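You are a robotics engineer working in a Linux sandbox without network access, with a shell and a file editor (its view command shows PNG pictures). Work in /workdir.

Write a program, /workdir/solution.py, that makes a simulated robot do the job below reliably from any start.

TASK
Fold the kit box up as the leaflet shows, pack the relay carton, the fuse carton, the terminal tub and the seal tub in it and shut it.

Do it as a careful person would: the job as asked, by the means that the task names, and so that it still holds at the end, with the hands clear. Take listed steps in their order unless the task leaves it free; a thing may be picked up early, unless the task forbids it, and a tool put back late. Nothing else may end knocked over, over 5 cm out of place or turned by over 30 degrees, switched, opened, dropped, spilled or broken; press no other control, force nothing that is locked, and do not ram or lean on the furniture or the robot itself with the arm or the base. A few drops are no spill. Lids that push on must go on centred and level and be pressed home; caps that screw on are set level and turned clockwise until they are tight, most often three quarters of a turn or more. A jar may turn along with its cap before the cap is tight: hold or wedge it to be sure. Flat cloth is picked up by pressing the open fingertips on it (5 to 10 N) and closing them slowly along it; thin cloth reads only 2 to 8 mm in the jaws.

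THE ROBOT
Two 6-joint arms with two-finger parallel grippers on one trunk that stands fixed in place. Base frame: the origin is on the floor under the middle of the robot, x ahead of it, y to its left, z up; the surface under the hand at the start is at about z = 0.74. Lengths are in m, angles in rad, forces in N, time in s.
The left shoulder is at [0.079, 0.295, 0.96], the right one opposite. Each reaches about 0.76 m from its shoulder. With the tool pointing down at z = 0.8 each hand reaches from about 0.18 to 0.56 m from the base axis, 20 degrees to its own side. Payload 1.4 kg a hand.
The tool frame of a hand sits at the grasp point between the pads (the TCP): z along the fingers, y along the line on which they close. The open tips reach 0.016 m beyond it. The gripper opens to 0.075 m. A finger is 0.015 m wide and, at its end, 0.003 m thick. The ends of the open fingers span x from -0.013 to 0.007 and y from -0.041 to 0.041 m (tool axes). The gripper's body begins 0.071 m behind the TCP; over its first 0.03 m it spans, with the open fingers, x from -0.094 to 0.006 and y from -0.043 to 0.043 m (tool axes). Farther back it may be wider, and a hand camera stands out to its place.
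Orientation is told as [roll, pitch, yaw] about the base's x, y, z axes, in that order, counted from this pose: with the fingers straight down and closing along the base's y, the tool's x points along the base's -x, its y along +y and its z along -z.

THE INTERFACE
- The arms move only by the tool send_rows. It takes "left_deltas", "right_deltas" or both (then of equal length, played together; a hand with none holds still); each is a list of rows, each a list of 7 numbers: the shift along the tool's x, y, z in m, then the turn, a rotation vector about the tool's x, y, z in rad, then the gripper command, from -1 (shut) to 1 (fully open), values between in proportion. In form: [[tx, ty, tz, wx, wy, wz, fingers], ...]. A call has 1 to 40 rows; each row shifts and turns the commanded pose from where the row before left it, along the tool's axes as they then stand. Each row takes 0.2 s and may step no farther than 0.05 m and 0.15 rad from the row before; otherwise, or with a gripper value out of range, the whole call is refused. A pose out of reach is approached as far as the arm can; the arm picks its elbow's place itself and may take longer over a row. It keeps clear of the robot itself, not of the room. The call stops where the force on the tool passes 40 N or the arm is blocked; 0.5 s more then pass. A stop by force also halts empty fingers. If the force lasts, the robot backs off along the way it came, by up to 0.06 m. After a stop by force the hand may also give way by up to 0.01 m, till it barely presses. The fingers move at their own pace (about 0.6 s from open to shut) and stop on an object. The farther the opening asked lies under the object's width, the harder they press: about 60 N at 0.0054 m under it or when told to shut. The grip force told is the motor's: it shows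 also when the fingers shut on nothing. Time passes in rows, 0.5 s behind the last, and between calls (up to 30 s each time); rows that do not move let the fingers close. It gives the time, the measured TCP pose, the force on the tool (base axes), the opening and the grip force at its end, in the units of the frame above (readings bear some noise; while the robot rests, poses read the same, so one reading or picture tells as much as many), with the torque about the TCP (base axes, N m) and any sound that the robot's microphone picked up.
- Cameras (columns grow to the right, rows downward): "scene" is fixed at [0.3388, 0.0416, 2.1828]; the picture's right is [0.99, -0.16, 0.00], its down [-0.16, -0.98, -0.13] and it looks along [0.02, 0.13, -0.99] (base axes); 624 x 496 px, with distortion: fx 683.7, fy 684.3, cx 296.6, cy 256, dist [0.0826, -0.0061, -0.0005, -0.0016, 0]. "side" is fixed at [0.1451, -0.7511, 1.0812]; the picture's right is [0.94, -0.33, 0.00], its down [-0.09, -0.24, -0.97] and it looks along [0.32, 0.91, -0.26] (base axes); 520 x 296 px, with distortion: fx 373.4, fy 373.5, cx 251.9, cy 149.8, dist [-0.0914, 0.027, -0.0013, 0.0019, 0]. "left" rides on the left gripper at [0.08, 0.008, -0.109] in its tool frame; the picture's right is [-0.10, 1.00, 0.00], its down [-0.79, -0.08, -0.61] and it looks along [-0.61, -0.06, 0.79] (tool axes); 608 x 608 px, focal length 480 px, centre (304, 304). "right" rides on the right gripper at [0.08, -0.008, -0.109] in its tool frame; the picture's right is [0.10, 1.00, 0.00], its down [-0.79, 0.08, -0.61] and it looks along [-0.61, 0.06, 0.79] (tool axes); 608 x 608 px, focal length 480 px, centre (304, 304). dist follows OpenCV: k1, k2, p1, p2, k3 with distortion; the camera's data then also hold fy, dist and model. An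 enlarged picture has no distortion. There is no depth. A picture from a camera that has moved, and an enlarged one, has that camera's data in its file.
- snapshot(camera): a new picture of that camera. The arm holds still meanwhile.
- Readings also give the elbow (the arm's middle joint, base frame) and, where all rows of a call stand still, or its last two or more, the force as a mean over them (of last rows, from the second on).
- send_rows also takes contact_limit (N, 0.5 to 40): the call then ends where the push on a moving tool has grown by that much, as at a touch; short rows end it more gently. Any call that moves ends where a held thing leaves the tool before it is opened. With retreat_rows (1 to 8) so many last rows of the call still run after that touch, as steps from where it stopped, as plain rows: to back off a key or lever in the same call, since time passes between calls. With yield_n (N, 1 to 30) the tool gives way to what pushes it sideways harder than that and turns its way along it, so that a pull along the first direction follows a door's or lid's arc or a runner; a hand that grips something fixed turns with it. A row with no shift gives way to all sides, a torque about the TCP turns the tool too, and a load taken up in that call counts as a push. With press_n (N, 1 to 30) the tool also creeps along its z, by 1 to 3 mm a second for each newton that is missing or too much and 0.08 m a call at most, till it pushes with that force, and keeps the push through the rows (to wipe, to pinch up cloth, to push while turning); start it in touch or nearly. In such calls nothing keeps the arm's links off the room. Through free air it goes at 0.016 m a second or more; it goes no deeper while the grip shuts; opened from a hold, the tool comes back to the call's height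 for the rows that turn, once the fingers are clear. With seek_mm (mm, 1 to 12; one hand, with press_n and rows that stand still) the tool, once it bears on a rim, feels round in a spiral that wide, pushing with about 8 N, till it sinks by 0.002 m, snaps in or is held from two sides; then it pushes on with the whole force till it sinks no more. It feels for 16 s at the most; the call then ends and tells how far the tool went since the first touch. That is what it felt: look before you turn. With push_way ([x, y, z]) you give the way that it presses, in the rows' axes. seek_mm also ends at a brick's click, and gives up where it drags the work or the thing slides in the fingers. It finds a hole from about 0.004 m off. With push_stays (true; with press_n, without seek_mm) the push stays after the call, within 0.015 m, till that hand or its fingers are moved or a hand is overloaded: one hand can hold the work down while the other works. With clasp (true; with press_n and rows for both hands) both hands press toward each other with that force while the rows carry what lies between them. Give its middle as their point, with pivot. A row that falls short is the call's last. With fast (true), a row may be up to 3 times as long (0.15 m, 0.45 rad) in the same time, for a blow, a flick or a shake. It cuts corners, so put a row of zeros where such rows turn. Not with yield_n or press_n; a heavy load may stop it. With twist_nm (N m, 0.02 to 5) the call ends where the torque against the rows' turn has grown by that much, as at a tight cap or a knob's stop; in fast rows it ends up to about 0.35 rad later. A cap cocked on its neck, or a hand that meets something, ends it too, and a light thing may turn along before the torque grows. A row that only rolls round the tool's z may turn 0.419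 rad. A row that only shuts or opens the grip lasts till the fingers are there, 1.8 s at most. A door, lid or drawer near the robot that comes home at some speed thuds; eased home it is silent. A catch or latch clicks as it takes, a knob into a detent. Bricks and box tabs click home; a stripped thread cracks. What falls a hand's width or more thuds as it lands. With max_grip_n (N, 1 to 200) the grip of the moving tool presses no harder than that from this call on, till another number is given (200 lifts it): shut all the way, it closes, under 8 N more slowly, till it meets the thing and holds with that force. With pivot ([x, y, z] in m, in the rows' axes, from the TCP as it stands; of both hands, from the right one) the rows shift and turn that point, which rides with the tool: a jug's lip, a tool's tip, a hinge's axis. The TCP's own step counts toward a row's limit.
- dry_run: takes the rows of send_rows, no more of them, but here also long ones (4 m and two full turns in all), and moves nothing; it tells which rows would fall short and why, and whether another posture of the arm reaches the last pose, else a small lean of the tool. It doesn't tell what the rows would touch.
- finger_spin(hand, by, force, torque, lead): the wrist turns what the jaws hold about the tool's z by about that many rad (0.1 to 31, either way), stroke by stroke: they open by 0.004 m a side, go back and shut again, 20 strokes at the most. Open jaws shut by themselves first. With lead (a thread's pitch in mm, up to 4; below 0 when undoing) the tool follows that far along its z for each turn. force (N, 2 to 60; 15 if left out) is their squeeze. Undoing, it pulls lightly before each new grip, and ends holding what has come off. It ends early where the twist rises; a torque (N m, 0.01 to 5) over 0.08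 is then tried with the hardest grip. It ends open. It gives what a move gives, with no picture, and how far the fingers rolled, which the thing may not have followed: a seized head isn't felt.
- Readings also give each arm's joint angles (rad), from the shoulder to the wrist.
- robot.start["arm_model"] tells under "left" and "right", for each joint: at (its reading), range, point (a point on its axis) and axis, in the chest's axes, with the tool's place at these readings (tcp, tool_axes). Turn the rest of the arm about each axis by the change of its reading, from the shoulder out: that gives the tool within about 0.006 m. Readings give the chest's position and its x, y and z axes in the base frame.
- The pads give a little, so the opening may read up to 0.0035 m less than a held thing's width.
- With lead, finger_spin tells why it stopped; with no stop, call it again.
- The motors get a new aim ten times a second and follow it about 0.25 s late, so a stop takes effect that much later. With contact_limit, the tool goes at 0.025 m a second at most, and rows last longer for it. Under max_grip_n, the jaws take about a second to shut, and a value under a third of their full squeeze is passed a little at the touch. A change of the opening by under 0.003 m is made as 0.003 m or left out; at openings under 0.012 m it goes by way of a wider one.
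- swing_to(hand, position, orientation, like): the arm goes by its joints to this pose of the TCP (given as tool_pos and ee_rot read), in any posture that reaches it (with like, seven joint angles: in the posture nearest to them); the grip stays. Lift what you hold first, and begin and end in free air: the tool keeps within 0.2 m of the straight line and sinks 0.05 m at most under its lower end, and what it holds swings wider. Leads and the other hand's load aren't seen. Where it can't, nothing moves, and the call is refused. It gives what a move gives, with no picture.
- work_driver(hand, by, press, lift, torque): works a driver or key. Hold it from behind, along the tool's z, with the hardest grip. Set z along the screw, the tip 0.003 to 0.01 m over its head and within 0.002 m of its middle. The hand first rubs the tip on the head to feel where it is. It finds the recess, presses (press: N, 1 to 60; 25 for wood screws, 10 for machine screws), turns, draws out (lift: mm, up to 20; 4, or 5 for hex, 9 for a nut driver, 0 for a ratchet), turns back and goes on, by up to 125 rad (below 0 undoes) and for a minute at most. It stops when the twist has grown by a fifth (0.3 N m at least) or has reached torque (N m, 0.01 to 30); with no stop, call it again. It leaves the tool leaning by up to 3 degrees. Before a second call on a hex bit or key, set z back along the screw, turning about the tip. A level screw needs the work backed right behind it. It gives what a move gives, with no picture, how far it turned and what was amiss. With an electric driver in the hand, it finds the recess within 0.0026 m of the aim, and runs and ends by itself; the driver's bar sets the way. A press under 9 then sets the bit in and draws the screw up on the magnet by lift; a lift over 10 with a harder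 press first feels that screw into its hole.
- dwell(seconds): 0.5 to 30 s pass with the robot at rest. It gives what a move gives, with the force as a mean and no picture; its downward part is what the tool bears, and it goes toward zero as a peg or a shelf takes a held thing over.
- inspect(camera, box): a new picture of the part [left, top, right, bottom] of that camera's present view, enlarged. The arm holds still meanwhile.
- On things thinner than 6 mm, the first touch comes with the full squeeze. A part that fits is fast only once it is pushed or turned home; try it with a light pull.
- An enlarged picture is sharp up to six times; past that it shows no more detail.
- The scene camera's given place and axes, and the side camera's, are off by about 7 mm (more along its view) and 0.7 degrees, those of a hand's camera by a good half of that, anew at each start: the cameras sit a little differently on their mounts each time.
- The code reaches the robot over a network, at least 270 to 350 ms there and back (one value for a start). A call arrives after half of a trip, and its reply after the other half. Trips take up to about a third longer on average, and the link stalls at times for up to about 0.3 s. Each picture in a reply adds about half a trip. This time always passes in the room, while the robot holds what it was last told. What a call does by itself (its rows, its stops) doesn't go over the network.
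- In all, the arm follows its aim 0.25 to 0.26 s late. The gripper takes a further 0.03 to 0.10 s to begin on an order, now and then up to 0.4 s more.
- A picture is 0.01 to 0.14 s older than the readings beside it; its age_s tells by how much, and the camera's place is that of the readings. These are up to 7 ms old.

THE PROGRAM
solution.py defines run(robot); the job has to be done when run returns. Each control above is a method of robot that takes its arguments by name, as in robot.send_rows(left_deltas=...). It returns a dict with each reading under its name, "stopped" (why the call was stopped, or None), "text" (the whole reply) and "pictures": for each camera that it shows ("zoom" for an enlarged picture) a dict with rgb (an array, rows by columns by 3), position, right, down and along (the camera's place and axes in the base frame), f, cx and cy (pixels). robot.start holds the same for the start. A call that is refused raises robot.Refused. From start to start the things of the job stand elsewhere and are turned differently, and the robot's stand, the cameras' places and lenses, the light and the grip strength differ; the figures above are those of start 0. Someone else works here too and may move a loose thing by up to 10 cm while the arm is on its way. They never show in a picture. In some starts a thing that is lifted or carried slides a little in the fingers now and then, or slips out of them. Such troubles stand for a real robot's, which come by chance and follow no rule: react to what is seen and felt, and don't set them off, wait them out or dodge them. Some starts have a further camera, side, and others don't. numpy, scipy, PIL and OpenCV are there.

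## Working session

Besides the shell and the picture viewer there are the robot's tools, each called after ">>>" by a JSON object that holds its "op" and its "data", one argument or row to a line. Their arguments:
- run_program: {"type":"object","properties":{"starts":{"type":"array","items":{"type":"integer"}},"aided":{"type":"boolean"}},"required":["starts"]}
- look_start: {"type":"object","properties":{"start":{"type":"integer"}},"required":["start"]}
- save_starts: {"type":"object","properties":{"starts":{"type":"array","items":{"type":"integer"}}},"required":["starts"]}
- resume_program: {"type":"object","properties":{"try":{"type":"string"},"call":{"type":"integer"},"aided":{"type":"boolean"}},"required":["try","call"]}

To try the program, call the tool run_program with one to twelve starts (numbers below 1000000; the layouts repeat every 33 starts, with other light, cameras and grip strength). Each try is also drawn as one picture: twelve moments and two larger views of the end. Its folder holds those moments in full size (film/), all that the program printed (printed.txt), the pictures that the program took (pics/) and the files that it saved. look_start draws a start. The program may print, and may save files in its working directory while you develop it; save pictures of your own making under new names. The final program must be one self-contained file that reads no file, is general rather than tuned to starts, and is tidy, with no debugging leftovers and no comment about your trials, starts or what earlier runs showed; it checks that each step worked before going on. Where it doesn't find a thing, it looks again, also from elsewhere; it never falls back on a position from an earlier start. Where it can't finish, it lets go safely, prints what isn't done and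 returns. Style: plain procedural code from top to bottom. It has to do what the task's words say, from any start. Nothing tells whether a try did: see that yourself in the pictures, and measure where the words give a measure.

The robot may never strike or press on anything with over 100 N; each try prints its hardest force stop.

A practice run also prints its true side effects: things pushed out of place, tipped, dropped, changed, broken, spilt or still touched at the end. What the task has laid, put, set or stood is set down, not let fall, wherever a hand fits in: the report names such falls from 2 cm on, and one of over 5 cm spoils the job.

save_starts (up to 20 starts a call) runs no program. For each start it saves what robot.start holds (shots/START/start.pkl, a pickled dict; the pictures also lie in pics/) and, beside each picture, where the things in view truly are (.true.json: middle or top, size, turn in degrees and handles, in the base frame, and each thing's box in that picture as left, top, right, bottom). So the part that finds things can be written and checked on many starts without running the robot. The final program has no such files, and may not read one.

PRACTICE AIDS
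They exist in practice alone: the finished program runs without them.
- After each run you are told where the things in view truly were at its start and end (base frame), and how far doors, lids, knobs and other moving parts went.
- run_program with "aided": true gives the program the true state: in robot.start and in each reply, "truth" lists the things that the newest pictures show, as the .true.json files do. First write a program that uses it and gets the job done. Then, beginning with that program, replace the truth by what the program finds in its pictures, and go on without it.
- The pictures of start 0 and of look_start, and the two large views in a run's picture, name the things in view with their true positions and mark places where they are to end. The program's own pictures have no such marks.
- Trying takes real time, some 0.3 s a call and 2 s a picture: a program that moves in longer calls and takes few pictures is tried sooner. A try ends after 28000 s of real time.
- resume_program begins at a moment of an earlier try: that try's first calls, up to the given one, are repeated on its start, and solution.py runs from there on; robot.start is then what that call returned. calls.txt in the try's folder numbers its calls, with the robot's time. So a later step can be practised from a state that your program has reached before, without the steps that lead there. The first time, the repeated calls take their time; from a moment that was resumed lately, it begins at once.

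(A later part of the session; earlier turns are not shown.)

```bash
cd /workdir; cat dev/core.py
```

```text
import collections
import types
import cv2
import numpy as np
from scipy.ndimage import map_coordinates
from scipy.spatial import cKDTree
from scipy.spatial.transform import Rotation

S = types.SimpleNamespace()
HANDS = ('left', 'right')
TABLE = 0.74
MM = 0.001
DEG = np.pi / 180


class Unfinished(Exception):
    """A step could not be done."""


# ---------------------------------------------------------------- poses

def rx(a):
    c, s = np.cos(a), np.sin(a)
    return np.array([[1, 0, 0], [0, c, -s], [0, s, c]])


def ry(a):
    c, s = np.cos(a), np.sin(a)
    return np.array([[c, 0, s], [0, 1, 0], [-s, 0, c]])


def rz(a):
    c, s = np.cos(a), np.sin(a)
    return np.array([[c, -s, 0], [s, c, 0], [0, 0, 1]])


def rotmat(v):
    return cv2.Rodrigues(np.array(v, float))[0]


def rotvec(R):
    return Rotation.from_matrix(R).as_rotvec()


def frame(R=np.eye(3), p=(0, 0, 0)):
    M = np.eye(4)
    M[:3, :3], M[:3, 3] = R, p
    return M


def inv(M):
    return frame(M[:3, :3].T, -M[:3, :3].T @ M[:3, 3])


def apply(M, p):
    return np.asarray(p, float) @ M[:3, :3].T + M[:3, 3]


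def shifted(M, d):
    return frame(M[:3, :3], M[:3, 3] + d)


def between(A, B, s):
    turn = rotvec(A[:3, :3].T @ B[:3, :3])
    return frame(A[:3, :3] @ rotmat(s * turn), A[:3, 3] + s * (B[:3, 3] - A[:3, 3]))


def apart(A, B):
    return np.linalg.norm(A[:3, 3] - B[:3, 3]), np.linalg.norm(rotvec(A[:3, :3].T @ B[:3, :3]))


def unit(v):
    return v / np.maximum(np.linalg.norm(v, axis=-1, keepdims=True), 1e-12)


def wrap(a):
    return (a + np.pi) % (2 * np.pi) - np.pi


# ---------------------------------------------------------------- the arms
# Joint angles count from "upper arm upright, forearm level, tool down", alike for both arms.

DOWN = np.diag([-1.0, 1, -1])
SHOULDER = {'left': np.array([0.06, 0.3, 0.96]), 'right': np.array([0.06, -0.3, 0.96])}
Q_LOW = np.array([-2.0, -1.535, -1.535, -3.106, -1.535, -2.059])
Q_HIGH = np.array([2.0, 2.059, 1.483, -0.035, 1.535, 2.059]) + [0, 0, 0, 0, 0, 0]
UPPER, FORE = 0.264, np.hypot(0.245, 0.06)
WRIST_TO_TCP = np.array([-0.044, 0, -0.1663])
FRICTION_LAG = np.array([0.004, 0.013, 0.008, 0.005, 0.008, 0.006])
STIFFNESS = np.array([72.0, 75, 70, 8.7, 9, 9])
PLAY = 0.003
TIP = frame(p=(0.001, 0, 0.016))


def links(hand, q):
    """Tool pose, and a point and the axis of each joint."""
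    R1 = rz(q[0])
    p2 = SHOULDER[hand] + R1 @ [0.02, 0, 0]
    p3 = p2 + R1 @ ry(q[1]) @ [0, 0, UPPER]
    p4 = p3 + R1 @ ry(q[1] + q[2]) @ [0.245, 0, 0.06]
    R4 = R1 @ ry(q[1] + q[2] + q[3])
    wrist = p4 + R4 @ [0, 0, -0.074]
    R6 = R4 @ rx(-q[4]) @ rz(-q[5])
    points = np.array([SHOULDER[hand], p2, p3, p4, wrist, wrist])
    axes = np.array([R1[:, 2], R1[:, 1], R1[:, 1], R1[:, 1], -R4[:, 0], -R6[:, 2]])
    return frame(R6 @ DOWN, wrist + R6 @ WRIST_TO_TCP), points, axes


def fk(hand, q):
    return links(hand, q)[0]


def ik(hand, M):
    R6 = M[:3, :3] @ DOWN
    w = M[:3, 3] - R6 @ WRIST_TO_TCP - SHOULDER[hand]
    q1 = np.arctan2(w[1], w[0])
    L = rz(-q1) @ R6
    pitch, side, roll = np.arctan2(L[0, 2], L[2, 2]), np.arcsin(np.clip(L[1, 2], -1, 1)), -np.arctan2(L[1, 0], L[1, 1])
    x, z = np.hypot(w[0], w[1]) - 0.02 + 0.074 * np.sin(pitch), w[2] + 0.074 * np.cos(pitch)
    d = np.hypot(x, z)
    q2 = np.arctan2(x, z) - np.arccos(np.clip((UPPER ** 2 + d * d - FORE ** 2) / (2 * UPPER * d), -1, 1))
    elbow = np.arccos(np.clip((UPPER ** 2 + FORE ** 2 - d * d) / (2 * UPPER * FORE), -1, 1))
    q3 = np.pi - elbow - np.arctan2(0.245, 0.06)
    return np.array([q1, q2, q3, pitch - q2 - q3, side, roll])


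def push_torques(hand, q, force):
    """The joint torques with which the fingertips push with this force."""
    M, points, axes = links(hand, q)
    return np.cross(axes, apply(M, TIP[:3, 3]) - points) @ force


def weight_torques(hand, q):
    M, points, axes = links(hand, q)
    centres = np.array([(points[1] + points[2]) / 2, (points[2] + points[3]) / 2, points[3], points[4],
                        apply(M, [-0.044, 0, -0.1])])
    loads = 9.8 * np.array([1.5, 1.0, 0.45, 0.35, 0.8])
    moments = [loads[max(j - 1, 0):] @ (centres[max(j - 1, 0):] - points[j]) for j in range(6)]
    return np.array([m[0] * a[1] - m[1] * a[0] for m, a in zip(moments, axes)])


# ---------------------------------------------------------------- the blank (mm; +y points to the lid)

def mirrored(outline):
    return [(-x, y) for x, y in outline[::-1]]


def both_halves(outline):
    return outline + mirrored(outline)


CARD = 0.003
SIDE = [(86.5, -63.2), (129.3, -63.2), (129.3, 63.2), (86.5, 63.2)]
FRONT_EAR = [(89.3, -63.2), (89.3, -118), (117.3, -118), (127.2, -98.4), (127.2, -63.2)]
BACK_EAR = [(89.3, 63.2), (127.2, 63.2), (127.2, 93.8), (117.3, 113.4), (89.3, 113.4)]
WING = [(82.2, 116), (88.5, 117.3), (95.5, 121.8), (103, 129.7), (110, 141), (116.6, 154.2), (116.6, 212.5), (82.2, 226)]
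SLOT = [(29.2, -61.3), (29.2, -56.8), (65.6, -56.8), (65.6, -61.3)]
PANELS = {  # parent, a point of the crease, its axis, outline
    'base': ('base', (0, 0), (0, 0), both_halves([(86.5, -66.5), (86.5, 66.5)])),
    'rside': ('base', (86.5, 0), (0, -1), SIDE),
    'lside': ('base', (-86.5, 0), (0, 1), mirrored(SIDE)),
    'rfe': ('rside', (0, -63.2), (-1, 0), FRONT_EAR),
    'lfe': ('lside', (0, -63.2), (-1, 0), mirrored(FRONT_EAR)),
    'rbe': ('rside', (0, 63.2), (1, 0), BACK_EAR),
    'lbe': ('lside', (0, 63.2), (1, 0), mirrored(BACK_EAR)),
    'front': ('base', (0, -66.5), (-1, 0), both_halves([(87.6, -109.5), (87.6, -71), (86.3, -66.5)])),
    'top': ('front', (0, -109.5), (-1, 0), both_halves([(83.4, -116.4), (83.4, -109.5)])),
    'inner': ('top', (0, -116.4), (-1, 0), both_halves([(29.9, -156.2), (31.8, -159.2), (62.8, -159.2),
                                                        (64.9, -156.2), (80.5, -156.2), (83.4, -116.4)])),
    'back': ('base', (0, 66.5), (1, 0), both_halves([(86.2, 66.5), (86.2, 109.8)])),
    'lid': ('back', (0, 109.8), (1, 0), both_halves([(82.2, 109.8), (82.2, 232.7)])),
    'rwing': ('lid', (82.2, 0), (0, -1), WING),
    'lwing': ('lid', (-82.2, 0), (0, 1), mirrored(WING)),
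    'flap': ('lid', (0, 232.7), (1, 0), both_halves([(77, 232.7), (65.5, 267.3)])),
}
NAMES = list(PANELS)
PARENT = [NAMES.index(p[0]) for p in PANELS.values()]
CREASE_AT = np.array([(*p[1], 0) for p in PANELS.values()]) * MM
CREASE_AXIS = np.array([(*p[2], 0) for p in PANELS.values()], float)
OUTLINES = [np.array(p[3]) * MM for p in PANELS.values()]
SLOTS = [np.array(SLOT) * MM, np.array(mirrored(SLOT)) * MM]
CARRIED_BY = np.zeros((len(NAMES), len(NAMES)))
for _i in range(1, len(NAMES)):
    CARRIED_BY[_i] = CARRIED_BY[PARENT[_i]]
    CARRIED_BY[_i, _i] = 1


def panel_frames(B, angles):
    """For each panel, the map from the flat blank to the room."""
    F = [B]
    for i in range(1, len(NAMES)):
        R = rotmat(CREASE_AXIS[i] * angles[i - 1])
        F.append(F[PARENT[i]] @ frame(R, CREASE_AT[i] - R @ CREASE_AT[i]))
    return np.array(F)


def rim_points(step):
    panel, point, normal = [], [], []
    for i, outline in list(enumerate(OUTLINES)) + [(0, slot) for slot in SLOTS]:
        for a, b in zip(outline, np.roll(outline, -1, 0)):
            n = max(1, int(np.linalg.norm(b - a) / step))
            along = unit(b - a)
            for s in (np.arange(n) + 0.5) / n:
                panel.append(i)
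                point.append([*(a + s * (b - a)), 0])
                normal.append([along[1], -along[0], 0])
    return np.array(panel), np.array(point), np.array(normal)


RIM_PANEL, RIM_POINT, RIM_NORMAL = rim_points(0.002)


def within(outline, xy):
    a, b = outline[None], np.roll(outline, -1, 0)[None]
    x, y = xy[:, :1], xy[:, 1:2]
    crossing = a[..., 0] + (b[..., 0] - a[..., 0]) * (y - a[..., 1]) / (b[..., 1] - a[..., 1] + 1e-15)
    return (((a[..., 1] > y) != (b[..., 1] > y)) & (x < crossing)).sum(1) % 2 == 1


def first_hit(F, eye, X):
    """Share of the way from the eye to each point at which card is met (inf: none)."""
    best = np.full(len(X), np.inf)
    for i, outline in enumerate(OUTLINES):
        o, d = apply(inv(F[i]), eye), (X - eye) @ F[i, :3, :3]
        low, high = outline.min(0), outline.max(0)
        for z in (-CARD / 2, 0, CARD / 2):
            s = (z - o[2]) / (d[:, 2] + 1e-12)
            xy = o[:2] + s[:, None] * d[:, :2]
            k = np.nonzero((s > 0) & (s < best) & (xy > low).all(1) & (xy < high).all(1))[0]
            k = k[within(outline, xy[k])]
            if i == 0:
                k = k[~(within(SLOTS[0], xy[k]) | within(SLOTS[1], xy[k]))]
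            best[k] = s[k]
    return best


# ---------------------------------------------------------------- what is estimated
# One Gaussian holds the box's pose, its fold angles, the scene camera's error and the arms' errors.

BOX, FOLDS, SCENE = slice(0, 6), slice(6, 20), slice(20, 26)
ARM = {'left': slice(26, 59), 'right': slice(59, 92)}
MOUNT, OFFSET, SAG, SLACK, LENS, WANDER = (slice(0, 6), slice(6, 12), slice(12, 15), slice(15, 21), slice(21, 27),
                                           slice(27, 33))
WANDER_SIGMA = 0.002


def start_estimate():
    mean, sigma = np.zeros(33), np.zeros(33)
    sigma[MOUNT] = [0.02, 0.02, 0.01, 0.01, 0.01, 0.005]
    sigma[OFFSET] = [0.02, 0.02, 0.02, 0.07, 0.04, 0.06]
    mean[SAG], sigma[SAG] = [0, 0.004, 0.008], [0.002, 0.003, 0.006]
    mean[SLACK], sigma[SLACK] = [0.003, 0.001, 0.001, 0.001, 0.002, 0.0015], 0.0012
    sigma[LENS] = [0.003] * 3 + [0.006] * 3
    sigma[WANDER] = WANDER_SIGMA
    S.x = np.r_[0.4, 0, TABLE + CARD / 2, np.zeros(23), mean, mean]
    S.P = np.diag(np.r_[1, 1, 1e-4, 1e-3, 1e-3, 1, [0.003] * 14, [0.006] * 3 + [0.01] * 3, sigma, sigma] ** 2)


def box_pose(x=None):
    x = S.x if x is None else x
    return frame(rotmat([x[3], x[4], 0]) @ rz(x[5]), x[:3])


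def fold(name):
    return S.x[5 + NAMES.index(name)] / DEG


def expect(name, degrees, doubt):
    """Forget what is known of a fold, and expect it about here."""
    i = 5 + NAMES.index(name)
    S.P[i, :] = S.P[:, i] = 0
    S.x[i], S.P[i, i] = degrees * DEG, (doubt * DEG) ** 2


def box_may_have_moved(shift, turn):
    for i, doubt in ((0, shift), (1, shift), (5, turn)):
        S.P[i, i] += doubt ** 2


def joint_errors(e, hand, q, slack):
    sag = np.r_[0, e[SAG], 0, 0] * weight_torques(hand, q)
    return e[OFFSET] + e[WANDER] + sag - e[SLACK] * slack


def mount(e):
    return frame(rotmat(e[MOUNT][3:]), e[MOUNT][:3])


def tool(hand, x=None):
    """Where the tool truly is."""
    e, q = (S.x if x is None else x)[ARM[hand]], S.q[hand]
    return mount(e) @ fk(hand, q + joint_errors(e, hand, q, S.slack[hand]))


def tip(hand):
    """The tool's frame, moved to the middle between the fingertips."""
    return tool(hand) @ TIP


def joints_for(hand, M, slack=np.zeros(6)):
    """The joint readings that truly put the fingertips at M."""
    e = S.x[ARM[hand]]
    true = ik(hand, inv(mount(e)) @ M @ inv(TIP))
    return true - joint_errors(e, hand, true - e[OFFSET], slack)


def camera_pose(camera, picture, x):
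    u, _, v = np.linalg.svd(np.stack([picture['right'], picture['down'], picture['along']], 1))
    told = frame(u @ v, picture['position'])
    if camera == 'scene':
        return told @ frame(rotmat(x[SCENE][3:]), x[SCENE][:3])
    lens = x[ARM[camera]][LENS]
    return tool(camera, x) @ CAMERA_ON_TOOL[camera] @ frame(rotmat(lens[3:]), lens[:3])


def camera_on_tool(side):
    along = unit(np.array([-0.6092, -0.0596 * side, 0.7908]))
    right = unit(np.cross([0, 0, 1], along)) * -1
    return frame(np.stack([right, np.cross(along, right), along], 1), [0.0801, 0.0078 * side, -0.1092])


CAMERA_ON_TOOL = {'left': camera_on_tool(1), 'right': camera_on_tool(-1)}


def camera_jacobian(camera, picture, x):
    C, J = camera_pose(camera, picture, x), np.zeros((6, len(x)))
    block = SCENE if camera == 'scene' else ARM[camera]
    for i in range(block.start, block.stop):
        moved = x.copy()
        moved[i] += 1e-5
        D = camera_pose(camera, picture, moved)
        W = D[:3, :3] @ C[:3, :3].T
        J[:, i] = np.r_[D[:3, 3] - C[:3, 3], W[2, 1], W[0, 2], W[1, 0]] / 1e-5
    return J


def project(picture, C, X):
    c = (X - C[:3, 3]) @ C[:3, :3]
    z = np.maximum(c[..., 2], 1e-3)
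    x, y = c[..., 0] / z, c[..., 1] / z
    if 'dist' in picture:
        k1, k2, p1, p2, k3 = picture['dist']
        r = np.minimum(x * x + y * y, 1.5)
        g = 1 + r * (k1 + r * (k2 + r * k3))
        x, y = x * g + 2 * p1 * x * y + p2 * (r + 2 * x * x), y * g + p1 * (r + 2 * y * y) + 2 * p2 * x * y
    return np.stack([picture['cx'] + picture['f'] * x, picture['cy'] + picture.get('fy', picture['f']) * y], -1) - 0.5


def fuse(H, residual):
    """Kalman update with residuals that are scaled to unit noise."""
    gain = S.P @ H.T @ np.linalg.inv(H @ S.P @ H.T + np.eye(len(H)))
    S.x = S.x + gain @ residual
    S.P = S.P - gain @ H @ S.P
    S.P = (S.P + S.P.T) / 2


# ---------------------------------------------------------------- pictures

def hues(camera, picture):
    """Smoothed picture, its log red/green and blue/green with the colour cast taken out, and its brightness."""
    image = cv2.GaussianBlur(picture['rgb'].astype(np.float32), (0, 0), 0.8)
    red, blue = (np.log((image[..., k] + 4) / (image[..., 1] + 4)) for k in (0, 2))
    bench = (red < -0.13) & (red > -0.42) & (abs(blue + 0.17) < 0.2) & (image[..., 1] > 55)
    if bench.mean() > 0.08:
        S.cast[camera] = np.median(red[bench]) + 0.25, np.median(blue[bench]) + 0.18, np.median(image[..., 1][bench])
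    cast = S.cast.get(camera, (0, 0, 100))
    return image, red - cast[0], blue - cast[1], image[..., 1] / cast[2]


def gripper_parts(width):
    """The gripper as convex lumps of points in the tool's frame."""
    def lump(xs, ys, zs):
        return np.array([(x, y, z) for x in xs for y in ys for z in zs], float)
    parts = [lump((-101, 7), (-44, 44), (-66, -92)), lump((-76, -12), (-32, 32), (-92, -200)),
             lump((-15, 100), (-22, 22), (-112, -140))]
    cuts = [(16, -5, 2.2), (-12, -30, 7), (-30, -46, 13), (-44, -62, 19), (-57, -96, 27), (-68, -98, 33)]
    for side in (-1, 1):
        inner = side * width / MM / 2
        for pair in zip(cuts, cuts[1:]):
            parts.append(np.vstack([lump((x, 7), (inner, inner + side * thick), (z,)) for z, x, thick in pair]))
    return [part * MM for part in parts]


def hands_mask(camera, picture, C):
    mask = np.zeros(picture['rgb'].shape[:2], np.uint8)
    for hand in HANDS:
        parts = gripper_parts(S.now[hand + '_gripper_width'])
        for part in parts[:1] + parts[3:] if hand == camera else parts:
            X = apply(tool(hand), part)
            depth = (X - C[:3, 3]) @ C[:3, 2]
            if depth.min() > 0.01:
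                hull = cv2.convexHull(project(picture, C, X).round().astype(np.int32))
                cv2.fillConvexPoly(mask, hull, 1)
                cv2.polylines(mask, [hull], True, 1, int(2 + 0.004 * picture['f'] / depth.mean()))
    return mask > 0
< truncated lines 396-412 >
...h = cv2.GaussianBlur(np.clip(red, -0.25, 0.25), (0, 0), 1.3)
    n = -unit(np.stack([cv2.Sobel(smooth, -1, 1, 0)[ys, xs], cv2.Sobel(smooth, -1, 0, 1)[ys, xs]], 1))
    u = np.stack([xs, ys], 1) + 0.5 * n
    keep = ((sample(card.astype(np.float32), u - 3 * n) > 0.5) & (sample(red, u + 3 * n) < -0.08)
            & ~hands_mask(camera, picture, C)[ys, xs] & (u > 4).all(1) & (u < np.array(red.shape[::-1]) - 5).all(1))
    u, n = u[keep][::2], n[keep][::2]
    steps = np.arange(-3, 3.1, 0.5)
    profile = sample(image[..., 0] - image[..., 1] * np.exp(S.cast.get(camera, (0,))[0] - 0.25),
                     u[:, None] + steps[None, :, None] * n[:, None])
    share = ((profile - profile[:, -1:]) / np.maximum(profile[:, :1] - profile[:, -1:], 1)).clip(0, 1)
    return u + (0.5 * share.sum(1) - 3.25)[:, None] * n, n


def outline_in_view(picture, C, F):
    """The box's silhouette: points in the room, their panels, their pixels and their normals in the picture."""
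    eye, R = C[:3, 3], F[RIM_PANEL, :3, :3]
    X = np.einsum('nij,nj->ni', R, RIM_POINT) + F[RIM_PANEL, :3, 3]
    N, Z = np.einsum('nij,nj->ni', R, RIM_NORMAL), R[:, :, 2]
    view = eye - X
    X = X - Z * (CARD / 2 * np.sign((view * Z).sum(1) * (view * N).sum(1)))[:, None]
    along = np.cross(Z, N)
    out = unit(np.cross(along, view))
    out *= np.sign((out * N).sum(1))[:, None]
    u = project(picture, C, X)
    size = np.array(picture['rgb'].shape[1::-1])
    k = np.nonzero((u > -80).all(1) & (u < size + 80).all(1) & (-view @ C[:3, 2] > 0.03))[0]
    k = k[np.isinf(first_hit(F, eye, X[k] + 0.0005 * out[k]))]
    n = unit(project(picture, C, X[k] + MM * along[k]) - u[k])[:, ::-1] * [1, -1]
    n *= np.sign(((project(picture, C, X[k] + MM * out[k]) - u[k]) * n).sum(1))[:, None]
    return X[k], RIM_PANEL[k], u[k], n


def edge_rows(picture, C, F, X, panel, n, J_camera):
    """How far each edge point moves along its normal with each estimated figure."""
    g = np.stack([((project(picture, C, X + 1e-5 * e) - project(picture, C, X)) * n).sum(1) / 1e-5 for e in np.eye(3)], 1)
    H = -np.c_[g, np.cross(X - C[:3, 3], g)] @ J_camera
    H[:, BOX] = np.c_[g, np.cross(X - F[0, :3, 3], g)]
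    for i in range(1, len(NAMES)):
        arm = X - apply(F[i], CREASE_AT[i])
        H[:, 5 + i] = CARRIED_BY[panel, i] * (np.cross(arm, g) @ (F[i, :3, :3] @ CREASE_AXIS[i]))
    return H


def match_view(camera, picture, edges, x, reaches):
    """Pull the estimate onto the edges of one picture. Gives it, its covariance and the share of edges explained."""
    points, normals = edges
    prior = np.linalg.inv(S.P + 1e-14 * np.eye(len(x)))
    J_camera = camera_jacobian(camera, picture, x)
    info, good = prior, np.zeros(len(points))
    for reach in reaches:
        C, F = camera_pose(camera, picture, x), panel_frames(box_pose(x), x[FOLDS])
        X, panel, u, n = outline_in_view(picture, C, F)
        if len(X) < 5 or len(points) < 5:
            return x, S.P, 0.0
        pixel = picture['f'] * MM / ((X - C[:3, 3]) @ C[:3, 2])
        bend = 2 * max(reach, 3) * np.median(pixel)
        far, k = cKDTree(np.c_[u, bend * n]).query(np.c_[points, bend * normals])
        miss = ((points - u[k]) * n[k]).sum(1)
        scale = np.maximum(reach * pixel[k], 1.0)
        near = far < 2.5 * scale + 1.5 * pixel[k] + 0.2 * bend
        H = edge_rows(picture, C, F, X, panel, n, J_camera)[k]
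        noise = (0.4 ** 2 + (0.25 * pixel[k]) ** 2 + (0.15 * scale) ** 2) * (4 + 4 * pixel[k])
        step = np.zeros(len(x))
        for _ in range(3):
            good = near / (1 + ((miss - H @ step) / scale) ** 2) ** 2
            info = prior + (H.T * (good / noise)) @ H
            step = np.linalg.solve(info, (H.T * (good / noise)) @ miss + prior @ (S.x - x))
        x = x + step
    P = np.linalg.inv(info)
    return x, (P + P.T) / 2, good.mean()


def absorb(camera, picture, reach=6.0, tries=1, least=0.45):
    """Update the estimate from a picture; reach is how far (mm) its edges may lie from where they are expected."""
    edges = card_edges(camera, picture, camera_pose(camera, picture, S.x))
    reaches = list(np.geomspace(reach, 1.0, max(3, int(3.5 * np.log(reach))))) + [0.8, 0.8]
    best = None
    for k in range(tries):
        guess = S.x if k == 0 else S.rng.multivariate_normal(S.x, S.P, check_valid='ignore')
        result = match_view(camera, picture, edges, guess, reaches)
        best = result if best is None or result[2] > best[2] else best
        if best[2] > 0.75:
            break
    S.last_fit = best[2], len(edges[0])
    if best[2] < least:
        return False
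    S.x, S.P = best[:2]
    return True


def take(camera):
    reply = S.robot.snapshot(camera=camera)
    note(reply)
    return reply['pictures'][camera]


def take_close(centre, radius):
    """An enlarged picture from the scene camera of the place about a point."""
    whole = S.scene
    C = camera_pose('scene', whole, S.x)
    u = project(whole, C, np.asarray(centre, float))
    half = radius * whole['f'] / np.linalg.norm(centre - C[:3, 3])
    size = np.array(whole['rgb'].shape[1::-1])
    half = np.minimum(half * size / size.min(), size / 2)
    u = np.clip(u, half, size - half)
    reply = S.robot.inspect(camera='scene', box=[int(v) for v in np.r_[u - half, u + half]])
    note(reply)
    return reply['pictures']['zoom']


def look(camera, reach=6.0, tries=1):
    picture = take_close(apply(box_pose(), [0, 0.05, 0]), 0.23) if camera == 'scene' else take(camera)
    return absorb(camera, picture, reach, tries)


def plan_view(camera, picture, z, centre, radius, step):
    """Pixels of a level square at height z; rows run along y and columns along x."""
    ticks = np.arange(-radius, radius, step)
    X = np.stack([*np.meshgrid(centre[0] + ticks, centre[1] + ticks), np.full((len(ticks),) * 2, z)], -1)
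    return project(picture, camera_pose(camera, picture, S.x), X).astype(np.float32), X


def search_blank(picture):
    """Find the flat blank anywhere on the bench. Gives how well it fits, from 0 to 1."""
    step, half = 0.003, 95
    _, red, blue, light = hues('scene', picture)
    vote = card_mask(red, blue, light) * 1.0 - ((red < -0.12) & (light > 0.4))
    u, X = plan_view('scene', picture, TABLE, (0.42, 0), 0.66, step)
    votes = cv2.remap(vote.astype(np.float32), u, None, cv2.INTER_LINEAR)
    best = (-np.inf,)
    for yaw in np.arange(-180, 180, 3) * DEG:
        shape = np.zeros((2 * half + 1,) * 2, np.float32)
        for outline in OUTLINES:
            cv2.fillPoly(shape, [(outline @ rz(yaw)[:2, :2].T / step + half).round().astype(np.int32)], 1)
        shape = 2 * shape - cv2.dilate(shape, np.ones((11, 11)))
        _, score, _, at = cv2.minMaxLoc(cv2.matchTemplate(votes, shape / abs(shape).sum(), cv2.TM_CCORR))
        best = max(best, (score, yaw, *X[at[1] + half, at[0] + half, :2]))
    for i, value, doubt in ((0, best[2], 0.02), (1, best[3], 0.02), (5, best[1], 0.1)):
        S.P[i, :] = S.P[:, i] = 0
        S.x[i], S.P[i, i] = value, doubt ** 2
    return best[0]


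def absorb_fingertips(hand, picture):
    """Tie the hand camera to the open fingertips that it sees."""
    image = cv2.GaussianBlur(picture['rgb'].astype(np.float32).max(2), (0, 0), 0.8)
    rows, residual = [], []
    for side in (-1, 1):
        corner = np.array([0.0063, side * (S.now[hand + '_gripper_width'] / 2 + 0.0011), 0.0154])

        def pixel(lens):
            return project(picture, CAMERA_ON_TOOL[hand] @ frame(rotmat(lens[3:]), lens[:3]), corner)
        lens = S.x[ARM[hand]][LENS]
        left, top = (pixel(np.zeros(6)) - [60, 55]).astype(int)
        window = image[top:top + 130, left:left + 120]
        level = (np.percentile(window, 8) + np.percentile(window, 70)) / 2
        dark = cv2.morphologyEx((window < level).astype(np.uint8), cv2.MORPH_OPEN, np.ones((3, 3)))
        _, labels, stats, _ = cv2.connectedComponentsWithStats(dark)
        ys, xs = np.nonzero(labels == 1 + stats[1:, cv2.CC_STAT_AREA].argmax())
        if not 5 < ys.min() < 110 or not 15 < (ys == ys.min() + 20).sum() < 40:
            return False
        seen = np.array([left + xs[ys < ys.min() + 4].mean(), top + ys.min()])
        H = np.zeros((2, len(S.x)))
        H[:, ARM[hand]][:, LENS] = np.stack([(pixel(lens + 1e-5 * e) - pixel(lens)) / 1e-5 for e in np.eye(6)], 1)
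        rows.append(H / 0.6)
        residual.append((seen - pixel(lens)) / 0.6)
    H, residual = np.vstack(rows), np.concatenate(residual)
    if residual @ np.linalg.solve(H @ S.P @ H.T + np.eye(4), residual) > 25:
        return False
    fuse(H, residual)
    return True


# ---------------------------------------------------------------- moving

def told_pose(reply, hand):
    return frame(Rotation.from_euler('xyz', reply[hand + '_ee_rot']).as_matrix() @ DOWN, reply[hand + '_tool_pos'])


def note(reply):
    """Take over the readings of a reply."""
    if 'left_tool_pos' not in reply:
        return
    S.now = reply
    for hand in HANDS:
        q = ik(hand, told_pose(reply, hand))
        moved = q - S.q[hand]
        S.q[hand] = q
        S.slack[hand] = np.clip(S.slack[hand] + moved / PLAY, -1, 1)
        keep = np.exp(-abs(moved).sum() / 0.5)
        i = np.arange(len(S.x))[ARM[hand]][WANDER]
        S.x[i] *= keep
        S.P[i, :] *= keep
        S.P[:, i] *= keep
        S.P[i, i] += (1 - keep ** 2) * WANDER_SIGMA ** 2


def begin(robot):
    S.robot, S.now, S.scene = robot, robot.start, robot.start['pictures']['scene']
    S.rng, S.cast = np.random.default_rng(0), {}
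    S.aim = {hand: told_pose(robot.start, hand) for hand in HANDS}
    S.q = {hand: ik(hand, S.aim[hand]) for hand in HANDS}
    S.slack = {hand: np.zeros(6) for hand in HANDS}
    S.goal, S.width = {}, {hand: 75 for hand in HANDS}
    start_estimate()


def play(aims, rest=0, **options):
    """Send each hand through its list of (commanded tool pose, opening). Gives why it was stopped, if it was."""
    tracks = {hand: [] for hand in aims}
    count = max(len(steps) for steps in aims.values())
    steps = {hand: [(S.aim[hand], 0)] + aims[hand] + aims[hand][-1:] * (count - len(aims[hand])) for hand in aims}
    for k in range(count):
        gaps = [apart(steps[hand][k][0], steps[hand][k + 1][0]) for hand in aims]
        n = int(max(max(d / 0.048, a / 0.14) for d, a in gaps)) + 1
        for hand in aims:
            (A, _), (B, width) = steps[hand][k:k + 2]
            tracks[hand] += [(between(A, B, (i + 1) / n), width) for i in range(n)]
    tracks = {hand: track + track[-1:] * rest for hand, track in tracks.items()}
    for first in range(0, len(next(iter(tracks.values()))), 40):
        rows = {}
        for hand, track in tracks.items():
            rows[hand + '_deltas'] = []
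            for M, width in track[first:first + 40]:
                D = inv(S.aim[hand]) @ M
                rows[hand + '_deltas'].append([float(v) for v in (*D[:3, 3], *rotvec(D[:3, :3]), width / 37.5 - 1)])
                S.aim[hand], S.width[hand] = M, width
        reply = S.robot.send_rows(**rows, **options)
        note(reply)
        for hand, track in tracks.items():
            lag = ik(hand, S.aim[hand]) - S.q[hand]
            way = np.array([ik(hand, M) for M, _ in track[first:first + 40]])
            S.slack[hand] = np.where(np.ptp(way, axis=0) > 0.03, np.clip(lag / FRICTION_LAG * 2, -1, 1), S.slack[hand])
            if reply['stopped'] or hand + ' hand out of reach' in reply['text']:
                S.aim[hand] = told_pose(reply, hand)
        if reply['stopped'] or 'out of reach' in reply['text']:
            return reply['stopped'] or 'out of reach'
    return None


Step = collections.namedtuple('Step', 'pose width force', defaults=[np.zeros(3)])


def present(hand):
    return S.goal.get(hand, Step(tip(hand), S.width[hand]))


def follow(paths, speed=0.15, turn=0.6, rest=1, **options):
    """Lead the fingertips along straight lines through the given steps, making up for the joints' friction and give."""
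    count = max(len(path) for path in paths.values())
    corners = {hand: [present(hand)] + path + path[-1:] * (count - len(path)) for hand, path in paths.items()}
    dense = {hand: [] for hand in paths}
    for k in range(count):
        seconds = 0
        for A, B in (c[k:k + 2] for c in corners.values()):
            far, angle = apart(A.pose, B.pose)
            seconds = max(seconds, far / speed, angle / turn, np.linalg.norm(B.force - A.force) / 20,
                          abs(B.width - A.width) / 100)
        n = int(seconds / 0.2) + 1
        for hand, c in corners.items():
            A, B = c[k:k + 2]
            dense[hand] += [Step(between(A.pose, B.pose, s), A.width + s * (B.width - A.width), A.force + s * (B.force - A.force))
                            for s in np.arange(1, n + 1) / n]
    aims = {}
    for hand, path in dense.items():
        before, lead, aims[hand] = joints_for(hand, corners[hand][0].pose), S.slack[hand].copy(), []
        for step in path:
            q = joints_for(hand, step.pose)
            lead = np.clip(lead + (q - before) / 0.002, -1, 1)
            give = push_torques(hand, q, step.force) / STIFFNESS
            aims[hand].append((fk(hand, q + give + lead * (FRICTION_LAG + S.x[ARM[hand]][SLACK])), np.clip(step.width, 0, 75)))
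            before = q
        S.goal[hand] = path[-1]
    stopped = play(aims, rest, **options)
    if stopped:
        for hand in paths:
            del S.goal[hand]
    return stopped


def settle(hands, tolerance=0.0008, rounds=5):
    """Nudge the joints until the fingertips rest at their goals. Gives the largest distance left."""
    for k in range(rounds + 1):
        misses = {hand: apart(tip(hand), present(hand).pose)[0] for hand in hands}
        aims = {}
        for hand in hands:
            if misses[hand] > tolerance:
                need = joints_for(hand, present(hand).pose, S.slack[hand]) - S.q[hand]
                lag = ik(hand, S.aim[hand]) - S.q[hand]
                way = np.sign(need)
                unstick = np.clip(0.8 * FRICTION_LAG - way * lag, 0, 1.6 * FRICTION_LAG) + (1 - way * S.slack[hand]) * S.x[ARM[hand]][SLACK]
                aims[hand] = [(fk(hand, S.q[hand] + lag + need + way * unstick * (abs(need) > 0.0015)), S.width[hand])]
        if not aims or k == rounds:
            return max(misses.values())
        play(aims, 1)


def set_grip(hand, width, **options):
    S.goal[hand] = present(hand)._replace(width=width)
    return play({hand: [(S.aim[hand], width)]}, **options)


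def attitude(camera, lean_to=0.0, lean=0.0):
    """Fingers down with the hand camera towards one bearing, then the hand leant towards another (degrees)."""
    axis = np.array([-np.sin(lean_to * DEG), np.cos(lean_to * DEG), 0])
    return rotmat(axis * lean * DEG) @ rz((camera - 180) * DEG) @ DOWN


def at(x, y, z, R):
    """A fingertip pose over the box: mm in the box's axes, z above the bench."""
    return frame(rz(S.x[5]), [S.x[0], S.x[1], TABLE]) @ frame(R, np.array([x, y, z]) * MM)
```

```bash
cd /workdir; cat dev/steps.py; cat dev/dbg.py; cat dev/exp.py; cat solution.py
```

```text
import core
from core import *

SIGN = {'left': -1, 'right': 1}
OTHER = {'left': 'right', 'right': 'left'}
UP = np.array([0, 0, 1.0])


def sin(degrees):
    return np.sin(degrees * DEG)


def cos(degrees):
    return np.cos(degrees * DEG)


def step(hand, place, stance, width=0, pad=None, force=(0, 0, 0)):
    """A step in the box's axes (mm, degrees, N) as told for the right hand; the left hand's is its mirror image.

    With pad (a bearing), the place is not the middle between the tips but the tip of the finger on that side.
    """
    R = attitude(*stance)
    aside = 0 if pad is None else np.sign(R[:, 1] @ [cos(pad), sin(pad), 0]) * width / 2
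    place = np.array(place) - aside * R[:, 1]
    mirror = np.diag([SIGN[hand], 1, 1])
    return Step(at(*mirror @ place, mirror @ R @ np.diag([1, SIGN[hand], 1])), width, rz(S.x[5]) @ mirror @ force)


def wait(seconds):
    note(S.robot.dwell(seconds=seconds))


def hold_floor(hand, x, y, press=16, stance=(-90, 0, 33)):
    high = max(18, (present(hand).pose[2, 3] - TABLE) / MM)
    follow({hand: [step(hand, (x, y, z), stance) for z in (high, 18)]})
    look(hand)
    follow({hand: [step(hand, (x, y, 3), stance, force=(0, 0, -f)) for f in (0, press)]}, 0.04)


def lift_hand(hand, z=85):
    M, width, _ = present(hand)
    follow({hand: [Step(M, width), Step(shifted(M, UP * max(TABLE + z * MM - M[2, 3], 0)), width)]})


def stand_by(hand):
    lift_hand(hand)
    follow({hand: [step(hand, (170, 0, 85), (-90, 0, 15))]})


def edge_point(radius, angle, bite, lean):
    """Distance out and height of a fingertip whose pad bears on the edge of a flap (mm)."""
    slope = min(lean, 90 - angle)
    return (radius * cos(angle) + 1.5 * sin(angle) - bite * sin(slope),
            1.5 + radius * sin(angle) - 1.5 * cos(angle) - bite * cos(slope))


def prise_side(hand):
    def P(x, z, force=(0, 0, 0), lean=10):
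        return step(hand, (x, 0, z), (-90, 0, lean), 36, 0, force)
    follow({hand: [P(140, 70), P(137, 9)]})
    look(hand)
    follow({hand: [P(135, 0, (0, 0, -4)), P(129, 0, (-10, 0, -4))]}, 0.03, rest=2)
    follow({hand: [P(129, 0, (-10, 0, 0)), P(128.5, 5, (-10, 0, 2)), P(127.5, 11, (-9, 0, 2))]}, 0.02, rest=10)
    follow({hand: [P(128.5, 6, (-3, 0, 0)), P(131, 3), P(139, 5)]}, 0.02)


def push_side(hand, first=0, last=128, top=3):
    def P(angle, push):
        lean = np.interp(angle, (20, 90, 150), (25, 15, 5))
        out, z = edge_point(43, angle, np.interp(angle, (5, 60, 110), (3, 7, 10)), lean)
        rise = min(lean, 90 - angle)
        return step(hand, (86.5 + out, 0, max(z, 0)), (-90, 0, lean), 36, 0, (-push * cos(rise), 0, push * sin(rise)))
    if first == 0:
        follow({hand: [step(hand, (x, 0, 0), (-90, 0, 25), 36, 0, (-f, 0, -3)) for x, f in ((137, 0), (129, 7))]}, 0.03, rest=2)
    angles = np.linspace(first + 8, last, int((last - first) / 10) + 1)
    follow({hand: [P(a, np.interp(a, (20, 45, 70, 120, 140), (8, 4, 3, 3, top))) for a in angles]}, 0.035)


def leave_side(hand, last):
    path = []
    for angle in np.linspace(last, 70, 7):
        out, z = edge_point(43, angle, 10, 12)
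        path.append(step(hand, (86.5 + out, 0, z), (-90, 0, 12), 36, 0))
    follow({hand: path + [step(hand, (104, 0, 70), (-90, 0, 15), 36, 0)]}, 0.03)
    expect(hand[0] + 'side', 82, 6)


def turn_ear(hand, end, last=132):
    """Swing the front (end -1) or back (end 1) ear inward."""
    def P(angle, z=22, push=0):
        c, s = cos(angle), sin(angle)
        stance = (min(90 - angle, 45), 10, 18) if end < 0 else (-90, -40, 20)
        return step(hand, (90 - 36 * s + 6 * c, end * (63.2 + 36 * c + 6 * s), z), stance, force=(-push * c, -push * end * s, 0))
    follow({hand: [P(-25, 80), P(-25)]})
    look(hand)
    follow({hand: [P(angle, push=1) for angle in np.linspace(0, last, 10)]}, 0.04)
    wait(10)
    follow({hand: [P(last - 30), P(last - 60), P(last - 65, 80)]}, 0.06)
    expect(hand[0] + ('fe' if end < 0 else 'be'), 82, 8)


def walls_and_ears():
    hold_floor('left', 45, 0)
    prise_side('right')
    push_side('right')
    stand_by('left')
    hold_floor('right', 45, 0)
    prise_side('left')
    push_side('left')
    turn_ear('left', 1)
    turn_ear('left', -1)
    stand_by('left')
    stand_by('right')
    hold_floor('left', 45, 0)
    turn_ear('right', 1)
    turn_ear('right', -1)


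def stance2(camera, sideways, back):
    """A stance from a lean to the hand's own side and a lean toward the front of the box."""
    return camera, np.arctan2(-back, sideways) / DEG, np.hypot(sideways, back)


def prise_front(hand):
    def P(y, z, force=(0, 0, 0), lean=25):
        return step(hand, (12, y, z), (0, -90, lean), 24, -90, force)
    follow({hand: [P(-168, 85, lean=12), P(-164, 9, lean=12)]})
    look(hand)
    follow({hand: [P(-162, 0, (0, 0, -4), 12), P(-156, 0, (0, 8, -4), 12)]}, 0.03, rest=2)
    follow({hand: [P(-156, 0, (0, 8, 0), 12), P(-154, 18, (0, 8, 2), 12)]}, 0.03, rest=10)
    follow({hand: [P(-155, 10, (0, 3, 0), 12), P(-158, 6, lean=12), P(-168, 6, lean=12)]}, 0.02)
    follow({hand: [P(-164, 0, (0, 0, -3)), P(-156, 0, (0, 6, -3))]}, 0.03, rest=2)
    follow({hand: [P(y, z, (0, f, 2.5)) for y, z, f in ((-153, 18, 6), (-146, 32, 5), (-134, 46, 4), (-118, 60, 3))]}, 0.03, rest=5)
    follow({hand: [P(-134, 46), P(-152, 30), P(-170, 20)]}, 0.03)
    expect('front', 18, 6)


def hold_side(hand, press=18):
    """Pinch a side wall, set it upright and press the box down by it."""
    def P(x, z, width, lean, push=(0, 0, 0)):
        return step(hand, (x, -3, z), stance2(-90, lean, -11), width, force=push)
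    follow({hand: [P(104, 85, 40, 10), P(94, 25, 40, 10)]})
    look(hand)
    follow({hand: [P(86.5, 10, 24, 0), P(86.5, 4, 0, 0), P(86.5, 3, 0, 0, (-2, 0, -press))]}, 0.03, rest=2)
    expect(hand[0] + 'side', 90, 2)


def roll_point(front, top, inner, bite, lean):
    """Where a fingertip bears on the outside of the inner wall near its edge, and the slope of that contact."""
    angles = np.cumsum([front, top, inner])
    slope = min(lean, 90 - angles[2])
    y = -66.5 - cos(angles) @ [43, 6.9, 39.8] - 1.5 * sin(angles[2]) + bite * sin(slope)
    z = 1.5 + sin(angles) @ [43, 6.9, 39.8] - 1.5 * cos(angles[2]) - bite * cos(slope)
    return y, z, slope


ROLL = [  # front, top, inner, lean, opening, push
    (8, 0, 0, 25, 0, 0), (16, 4, 3, 25, 0, 5), (28, 7, 6, 25, 0, 4), (42, 7, 6, 25, 0, 3), (58, 6, 5, 22, 0, 2.5),
    (75, 6, 5, 18, 14, 2.5), (90, 8, 7, 12, 24, 3), (92, 18, 14, 8, 32, 7), (92, 42, 10, 4, 36, 5), (92, 66, 9, 0, 38, 5),
    (91, 85, 12, 0, 38, 8), (91, 92, 25, 0, 35, 11), (90, 92, 45, 0, 30, 7), (90, 92, 62, 0, 24, 3), (90, 90, 75, 0, 18, 1)]


def roll_front(hand, first=0, last=99):
    path = []
    for front, top, inner, lean, width, push in ROLL[first:last]:
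        y, z, slope = roll_point(front, top, inner, 13, lean - 10)
        path.append(step(hand, (26, y - 3 * max(cos(slope), 0), max(z, 3)), stance2(0, 30 - 0.5 * lean, lean), width, 90,
                         (0, push * cos(slope), push * sin(slope))))
    follow({hand: path}, 0.04)


"""development wrapper: logging, overlays, checkpoints"""
import pickle,os,time,json,sys
import core
from core import *
np.set_printoptions(precision=1,suppress=True,linewidth=190)
TRUE={'rside':'right side','lside':'left side','rfe':'right front ear','lfe':'left front ear','rbe':'right back ear','lbe':'left back ear','front':'front wall','top':'wall top','inner':'inner wall','back':'back wall','lid':'lid','rwing':'right lid wing','lwing':'left lid wing','flap':'lid flap'}
D=types.SimpleNamespace(strict=True,n=0,truth={},seen={},f=None,t0=time.time())
def log(*a):
    if D.f is None: D.f=open('log.txt','a')
    print('[%d]'%D.n,*a,file=D.f); D.f.flush()
class Wrap:
    def __init__(s,r): s.r=r; s.start=r.start; s.Refused=r.Refused; s.see(r.start)
    def see(s,r):
        D.seen={t['name']:t for t in r.get('truth',[])} or D.seen; D.truth.update(D.seen)
    def __getattr__(s,k):
        def f(**kw):
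            D.n+=1
            r=getattr(s.r,k)(**kw); s.see(r)
            if r.get('stopped'): log('STOPPED',r['stopped'])
            ex=[l for l in r['text'].split('\n') if not l.startswith(('clock','left_','right_','chest','left joints','right joints'))]
            if ex and k not in('inspect','snapshot','dry_run'): log('TEXT',str(ex)[:220])
            if k=='send_rows' and 'out of reach' in r['text'] and D.strict: raise SystemExit('short')
            return r
        return f
def tang(): return {n:D.seen['kit box '+m]['now'] for n,m in TRUE.items() if 'kit box '+m in D.seen}
def tbox():
    b=D.truth.get('kit box'); return (b['centre'],b['yaw'],b['tilt']) if b else None
def inbox(h): return inv(at(0,0,0,np.eye(3)))@tip(h)
def show(tag='',hands=HANDS):
    log(tag,*['%s %s F%s'%(h[0],inbox(h)[:3,3]*1000,np.array(S.now[h+'_wrist_force'])) for h in hands],' '.join('%s=%.0f'%kv for kv in tang().items() if abs(kv[1])>=1),tbox())
def overlay(camera,p,x=None,k=1,edges=True):
    x=S.x if x is None else x
    im=p['rgb'][:,:,::-1].copy(); C=camera_pose(camera,p,x); F=panel_frames(box_pose(x),x[FOLDS])
    if k!=1: im=cv2.resize(im,None,fx=k,fy=k,interpolation=cv2.INTER_CUBIC)
    for i,o in enumerate(OUTLINES):
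        P=apply(F[i],np.c_[o,np.zeros(len(o))])
        if ((P-C[:3,3])@C[:3,2]).min()>0.01: cv2.polylines(im,[np.round(((project(p,C,P)+0.5)*k-0.5)*16).astype(np.int32)],True,(0,255,255),1,cv2.LINE_AA,4)
    if edges:
        for u in card_edges(camera,p,C)[0]: im[int((u[1]+.5)*k),int((u[0]+.5)*k)]=(255,0,255)
    for h in HANDS:
        for s in(-1,1):
            u=project(p,C,apply(tip(h),[0.0055,s*(S.now[h+'_gripper_width']/2+.001),0])); cv2.circle(im,tuple(int(v) for v in np.clip((u+.5)*k,-999,9999)),2,(0,0,255),-1)
    return im
def state(): return {k:v for k,v in vars(S).items() if k!='robot'}
_absorb=core.absorb
def absorb_(camera,p,*a,**kw):
    os.makedirs('ov',exist_ok=True)
    st=state(); st['now']={k:v for k,v in S.now.items() if k!='pictures'}; st.pop('scene')
    pickle.dump((camera,p,a,kw,st,dict(D.seen)),open('ov/%03d.pkl'%D.n,'wb'))
    t0={h:inbox(h)[:3,3] for h in HANDS}; t=time.process_time()
    ok=_absorb(camera,p,*a,**kw); ta=tang()
    log('look',camera,ok,'fit %.2f n %d'%S.last_fit,'%.1fs'%(time.process_time()-t),'jump',*[(inbox(h)[:3,3]-t0[h])*1000 for h in HANDS if h==camera],'box',S.x[:2]*1000,'%.1f'%(S.x[5]/DEG),tboxs()," ".join('%s=%.0f~%.0f/%s'%(n,fold(n),S.P[5+NAMES.index(n),5+NAMES.index(n)]**.5/DEG,'%.0f'%ta[n] if n in ta else '?') for n in NAMES[1:] if abs(fold(n))>1.5 or abs(ta.get(n,0))>1.5))
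    cv2.imwrite('ov/%03d.jpg'%D.n,overlay(camera,p)); return ok
core.absorb=absorb=absorb_
_note=core.note
def note_(r):
    _note(r)
    if 'left_tool_pos' in r:
        with open('lag.pkl','ab') as f: pickle.dump((D.n,dict(S.aim),dict(S.q),{k:v for k,v in r.items() if k.startswith(('left_','right_','clock'))}),f)
core.note=note=note_
def save(name):
    pickle.dump((D.n,state(),D.truth),open('ck_%s.pkl'%name,'wb')); log('CHECKPOINT',name,'call',D.n,'clock',S.now['clock'],'real %.0f'%(time.time()-D.t0))
def load(robot,path):
    D.n,st,D.truth=pickle.load(open(path,'rb')); vars(S).update(st); S.robot=Wrap(robot)
    if 'grip' in st and 'width' not in st:
        S.width={h:(g+1)*37.5 for h,g in S.grip.items()}; S.goal={h:Step(M,S.width[h],st.get('push',{}).get(h,np.zeros(3))) for h,M in S.goal.items()}
def use_truth(doubt=1.0):
    for n,a in tang().items(): expect(n,a,doubt)
def lean_of(h):
    z=-inbox(h)[:3,2]; return np.array([np.arctan2(z[0],z[2]),np.arctan2(z[1],z[2])])/DEG
def status(hands=HANDS):
    B=inv(at(0,0,0,np.eye(3)))
    return ' '.join('%s%s e%s F%s w%.0f'%(h[0].upper(),inbox(h)[:3,3]*1000,(inbox(h)[:3,3]-(B@S.goal[h].pose)[:3,3])*1000 if h in S.goal else '',(rz(S.x[5]).T@np.array(S.now[h+'_wrist_force'])).round().astype(int),S.now[h+'_gripper_width']*1000) for h in hands)+' | '+' '.join('%s=%.0f'%kv for kv in tang().items() if abs(kv[1])>=1)+' '+tboxs()
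def tboxs():
    b=tbox(); return '(%.0f %.0f %.0f y%.0f t%.0f)'%(*(np.array(b[0])*1000),b[1],b[2]) if b else ''
_follow=core.follow
def follow_(paths,*a,**kw):
    r=_follow(paths,*a,**kw); log(sys._getframe(1).f_code.co_name,status(paths)); return r
core.follow=follow=follow_
def peek(tag=''):
    p=take_close(apply(box_pose(),[0,0.03,0.03]),0.2); cv2.imwrite('peek%03d.jpg'%D.n,p['rgb'][:,:,::-1]); log('peek',tag,status([]))
from dbg import *
from steps import *
SG={'left':-1,'right':1}
def park(h): return Step(frame(DOWN,[0.30,-SG[h]*0.40,0.93]),75)
def margin(h,M):
    q=joints_for(h,M); bad=apart(fk(h,ik(h,M@inv(TIP))),M@inv(TIP))[0]
    return min((q-Q_LOW).min(),(Q_HIGH-q).min())-100*bad
def calibrate(robot):
    begin(Wrap(robot))
    follow({h:[park(h)] for h in HANDS},0.22)
    p=take('scene'); log('search',search_blank(p)); absorb('scene',p,8); look('scene',3)
    for h in HANDS:
        s=SG[h]
        for k,(x,y,z,cam,to,lean) in enumerate([(60,30,130,-60,-30,15),(60,10,110,-10,-90,10),(60,40,90,-100,0,25),(100,20,50,-80,0,35),(40,60,60,-50,-60,15)]):
            if s<0: x,cam,to=-x,-180-cam,180-to
            M=at(x,y,z,attitude(cam,to,lean))
            log('margin %.2f'%margin(h,M))
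            follow({h:[Step(M,75)]},0.2)
            p=take(h)
            if k<2: log('tips',absorb_fingertips(h,p),S.x[ARM[h]][LENS]*1000)
            absorb(h,p,30 if k==0 else 12,6)
        follow({h:[Step(shifted(M,[0,0,0.06]),75),park(h)]},0.22)
    save('cal')
import sys; sys.path.insert(0,'/workdir/dev')
from exp import *
def run(robot):
    load(robot,'/workdir/runs/011_start24/ck_cal.pkl')
    hold_floor('left', 45, 0)
    prise_side('right')
    push_side('right',0,125)
    for a,f in ((135,5),(145,7),(155,10),(165,14)):
        push_side('right',a-10,a,f)
    wait(10); log(status()); peek()
    leave_side('right',150)
    wait(20); log(status())
```

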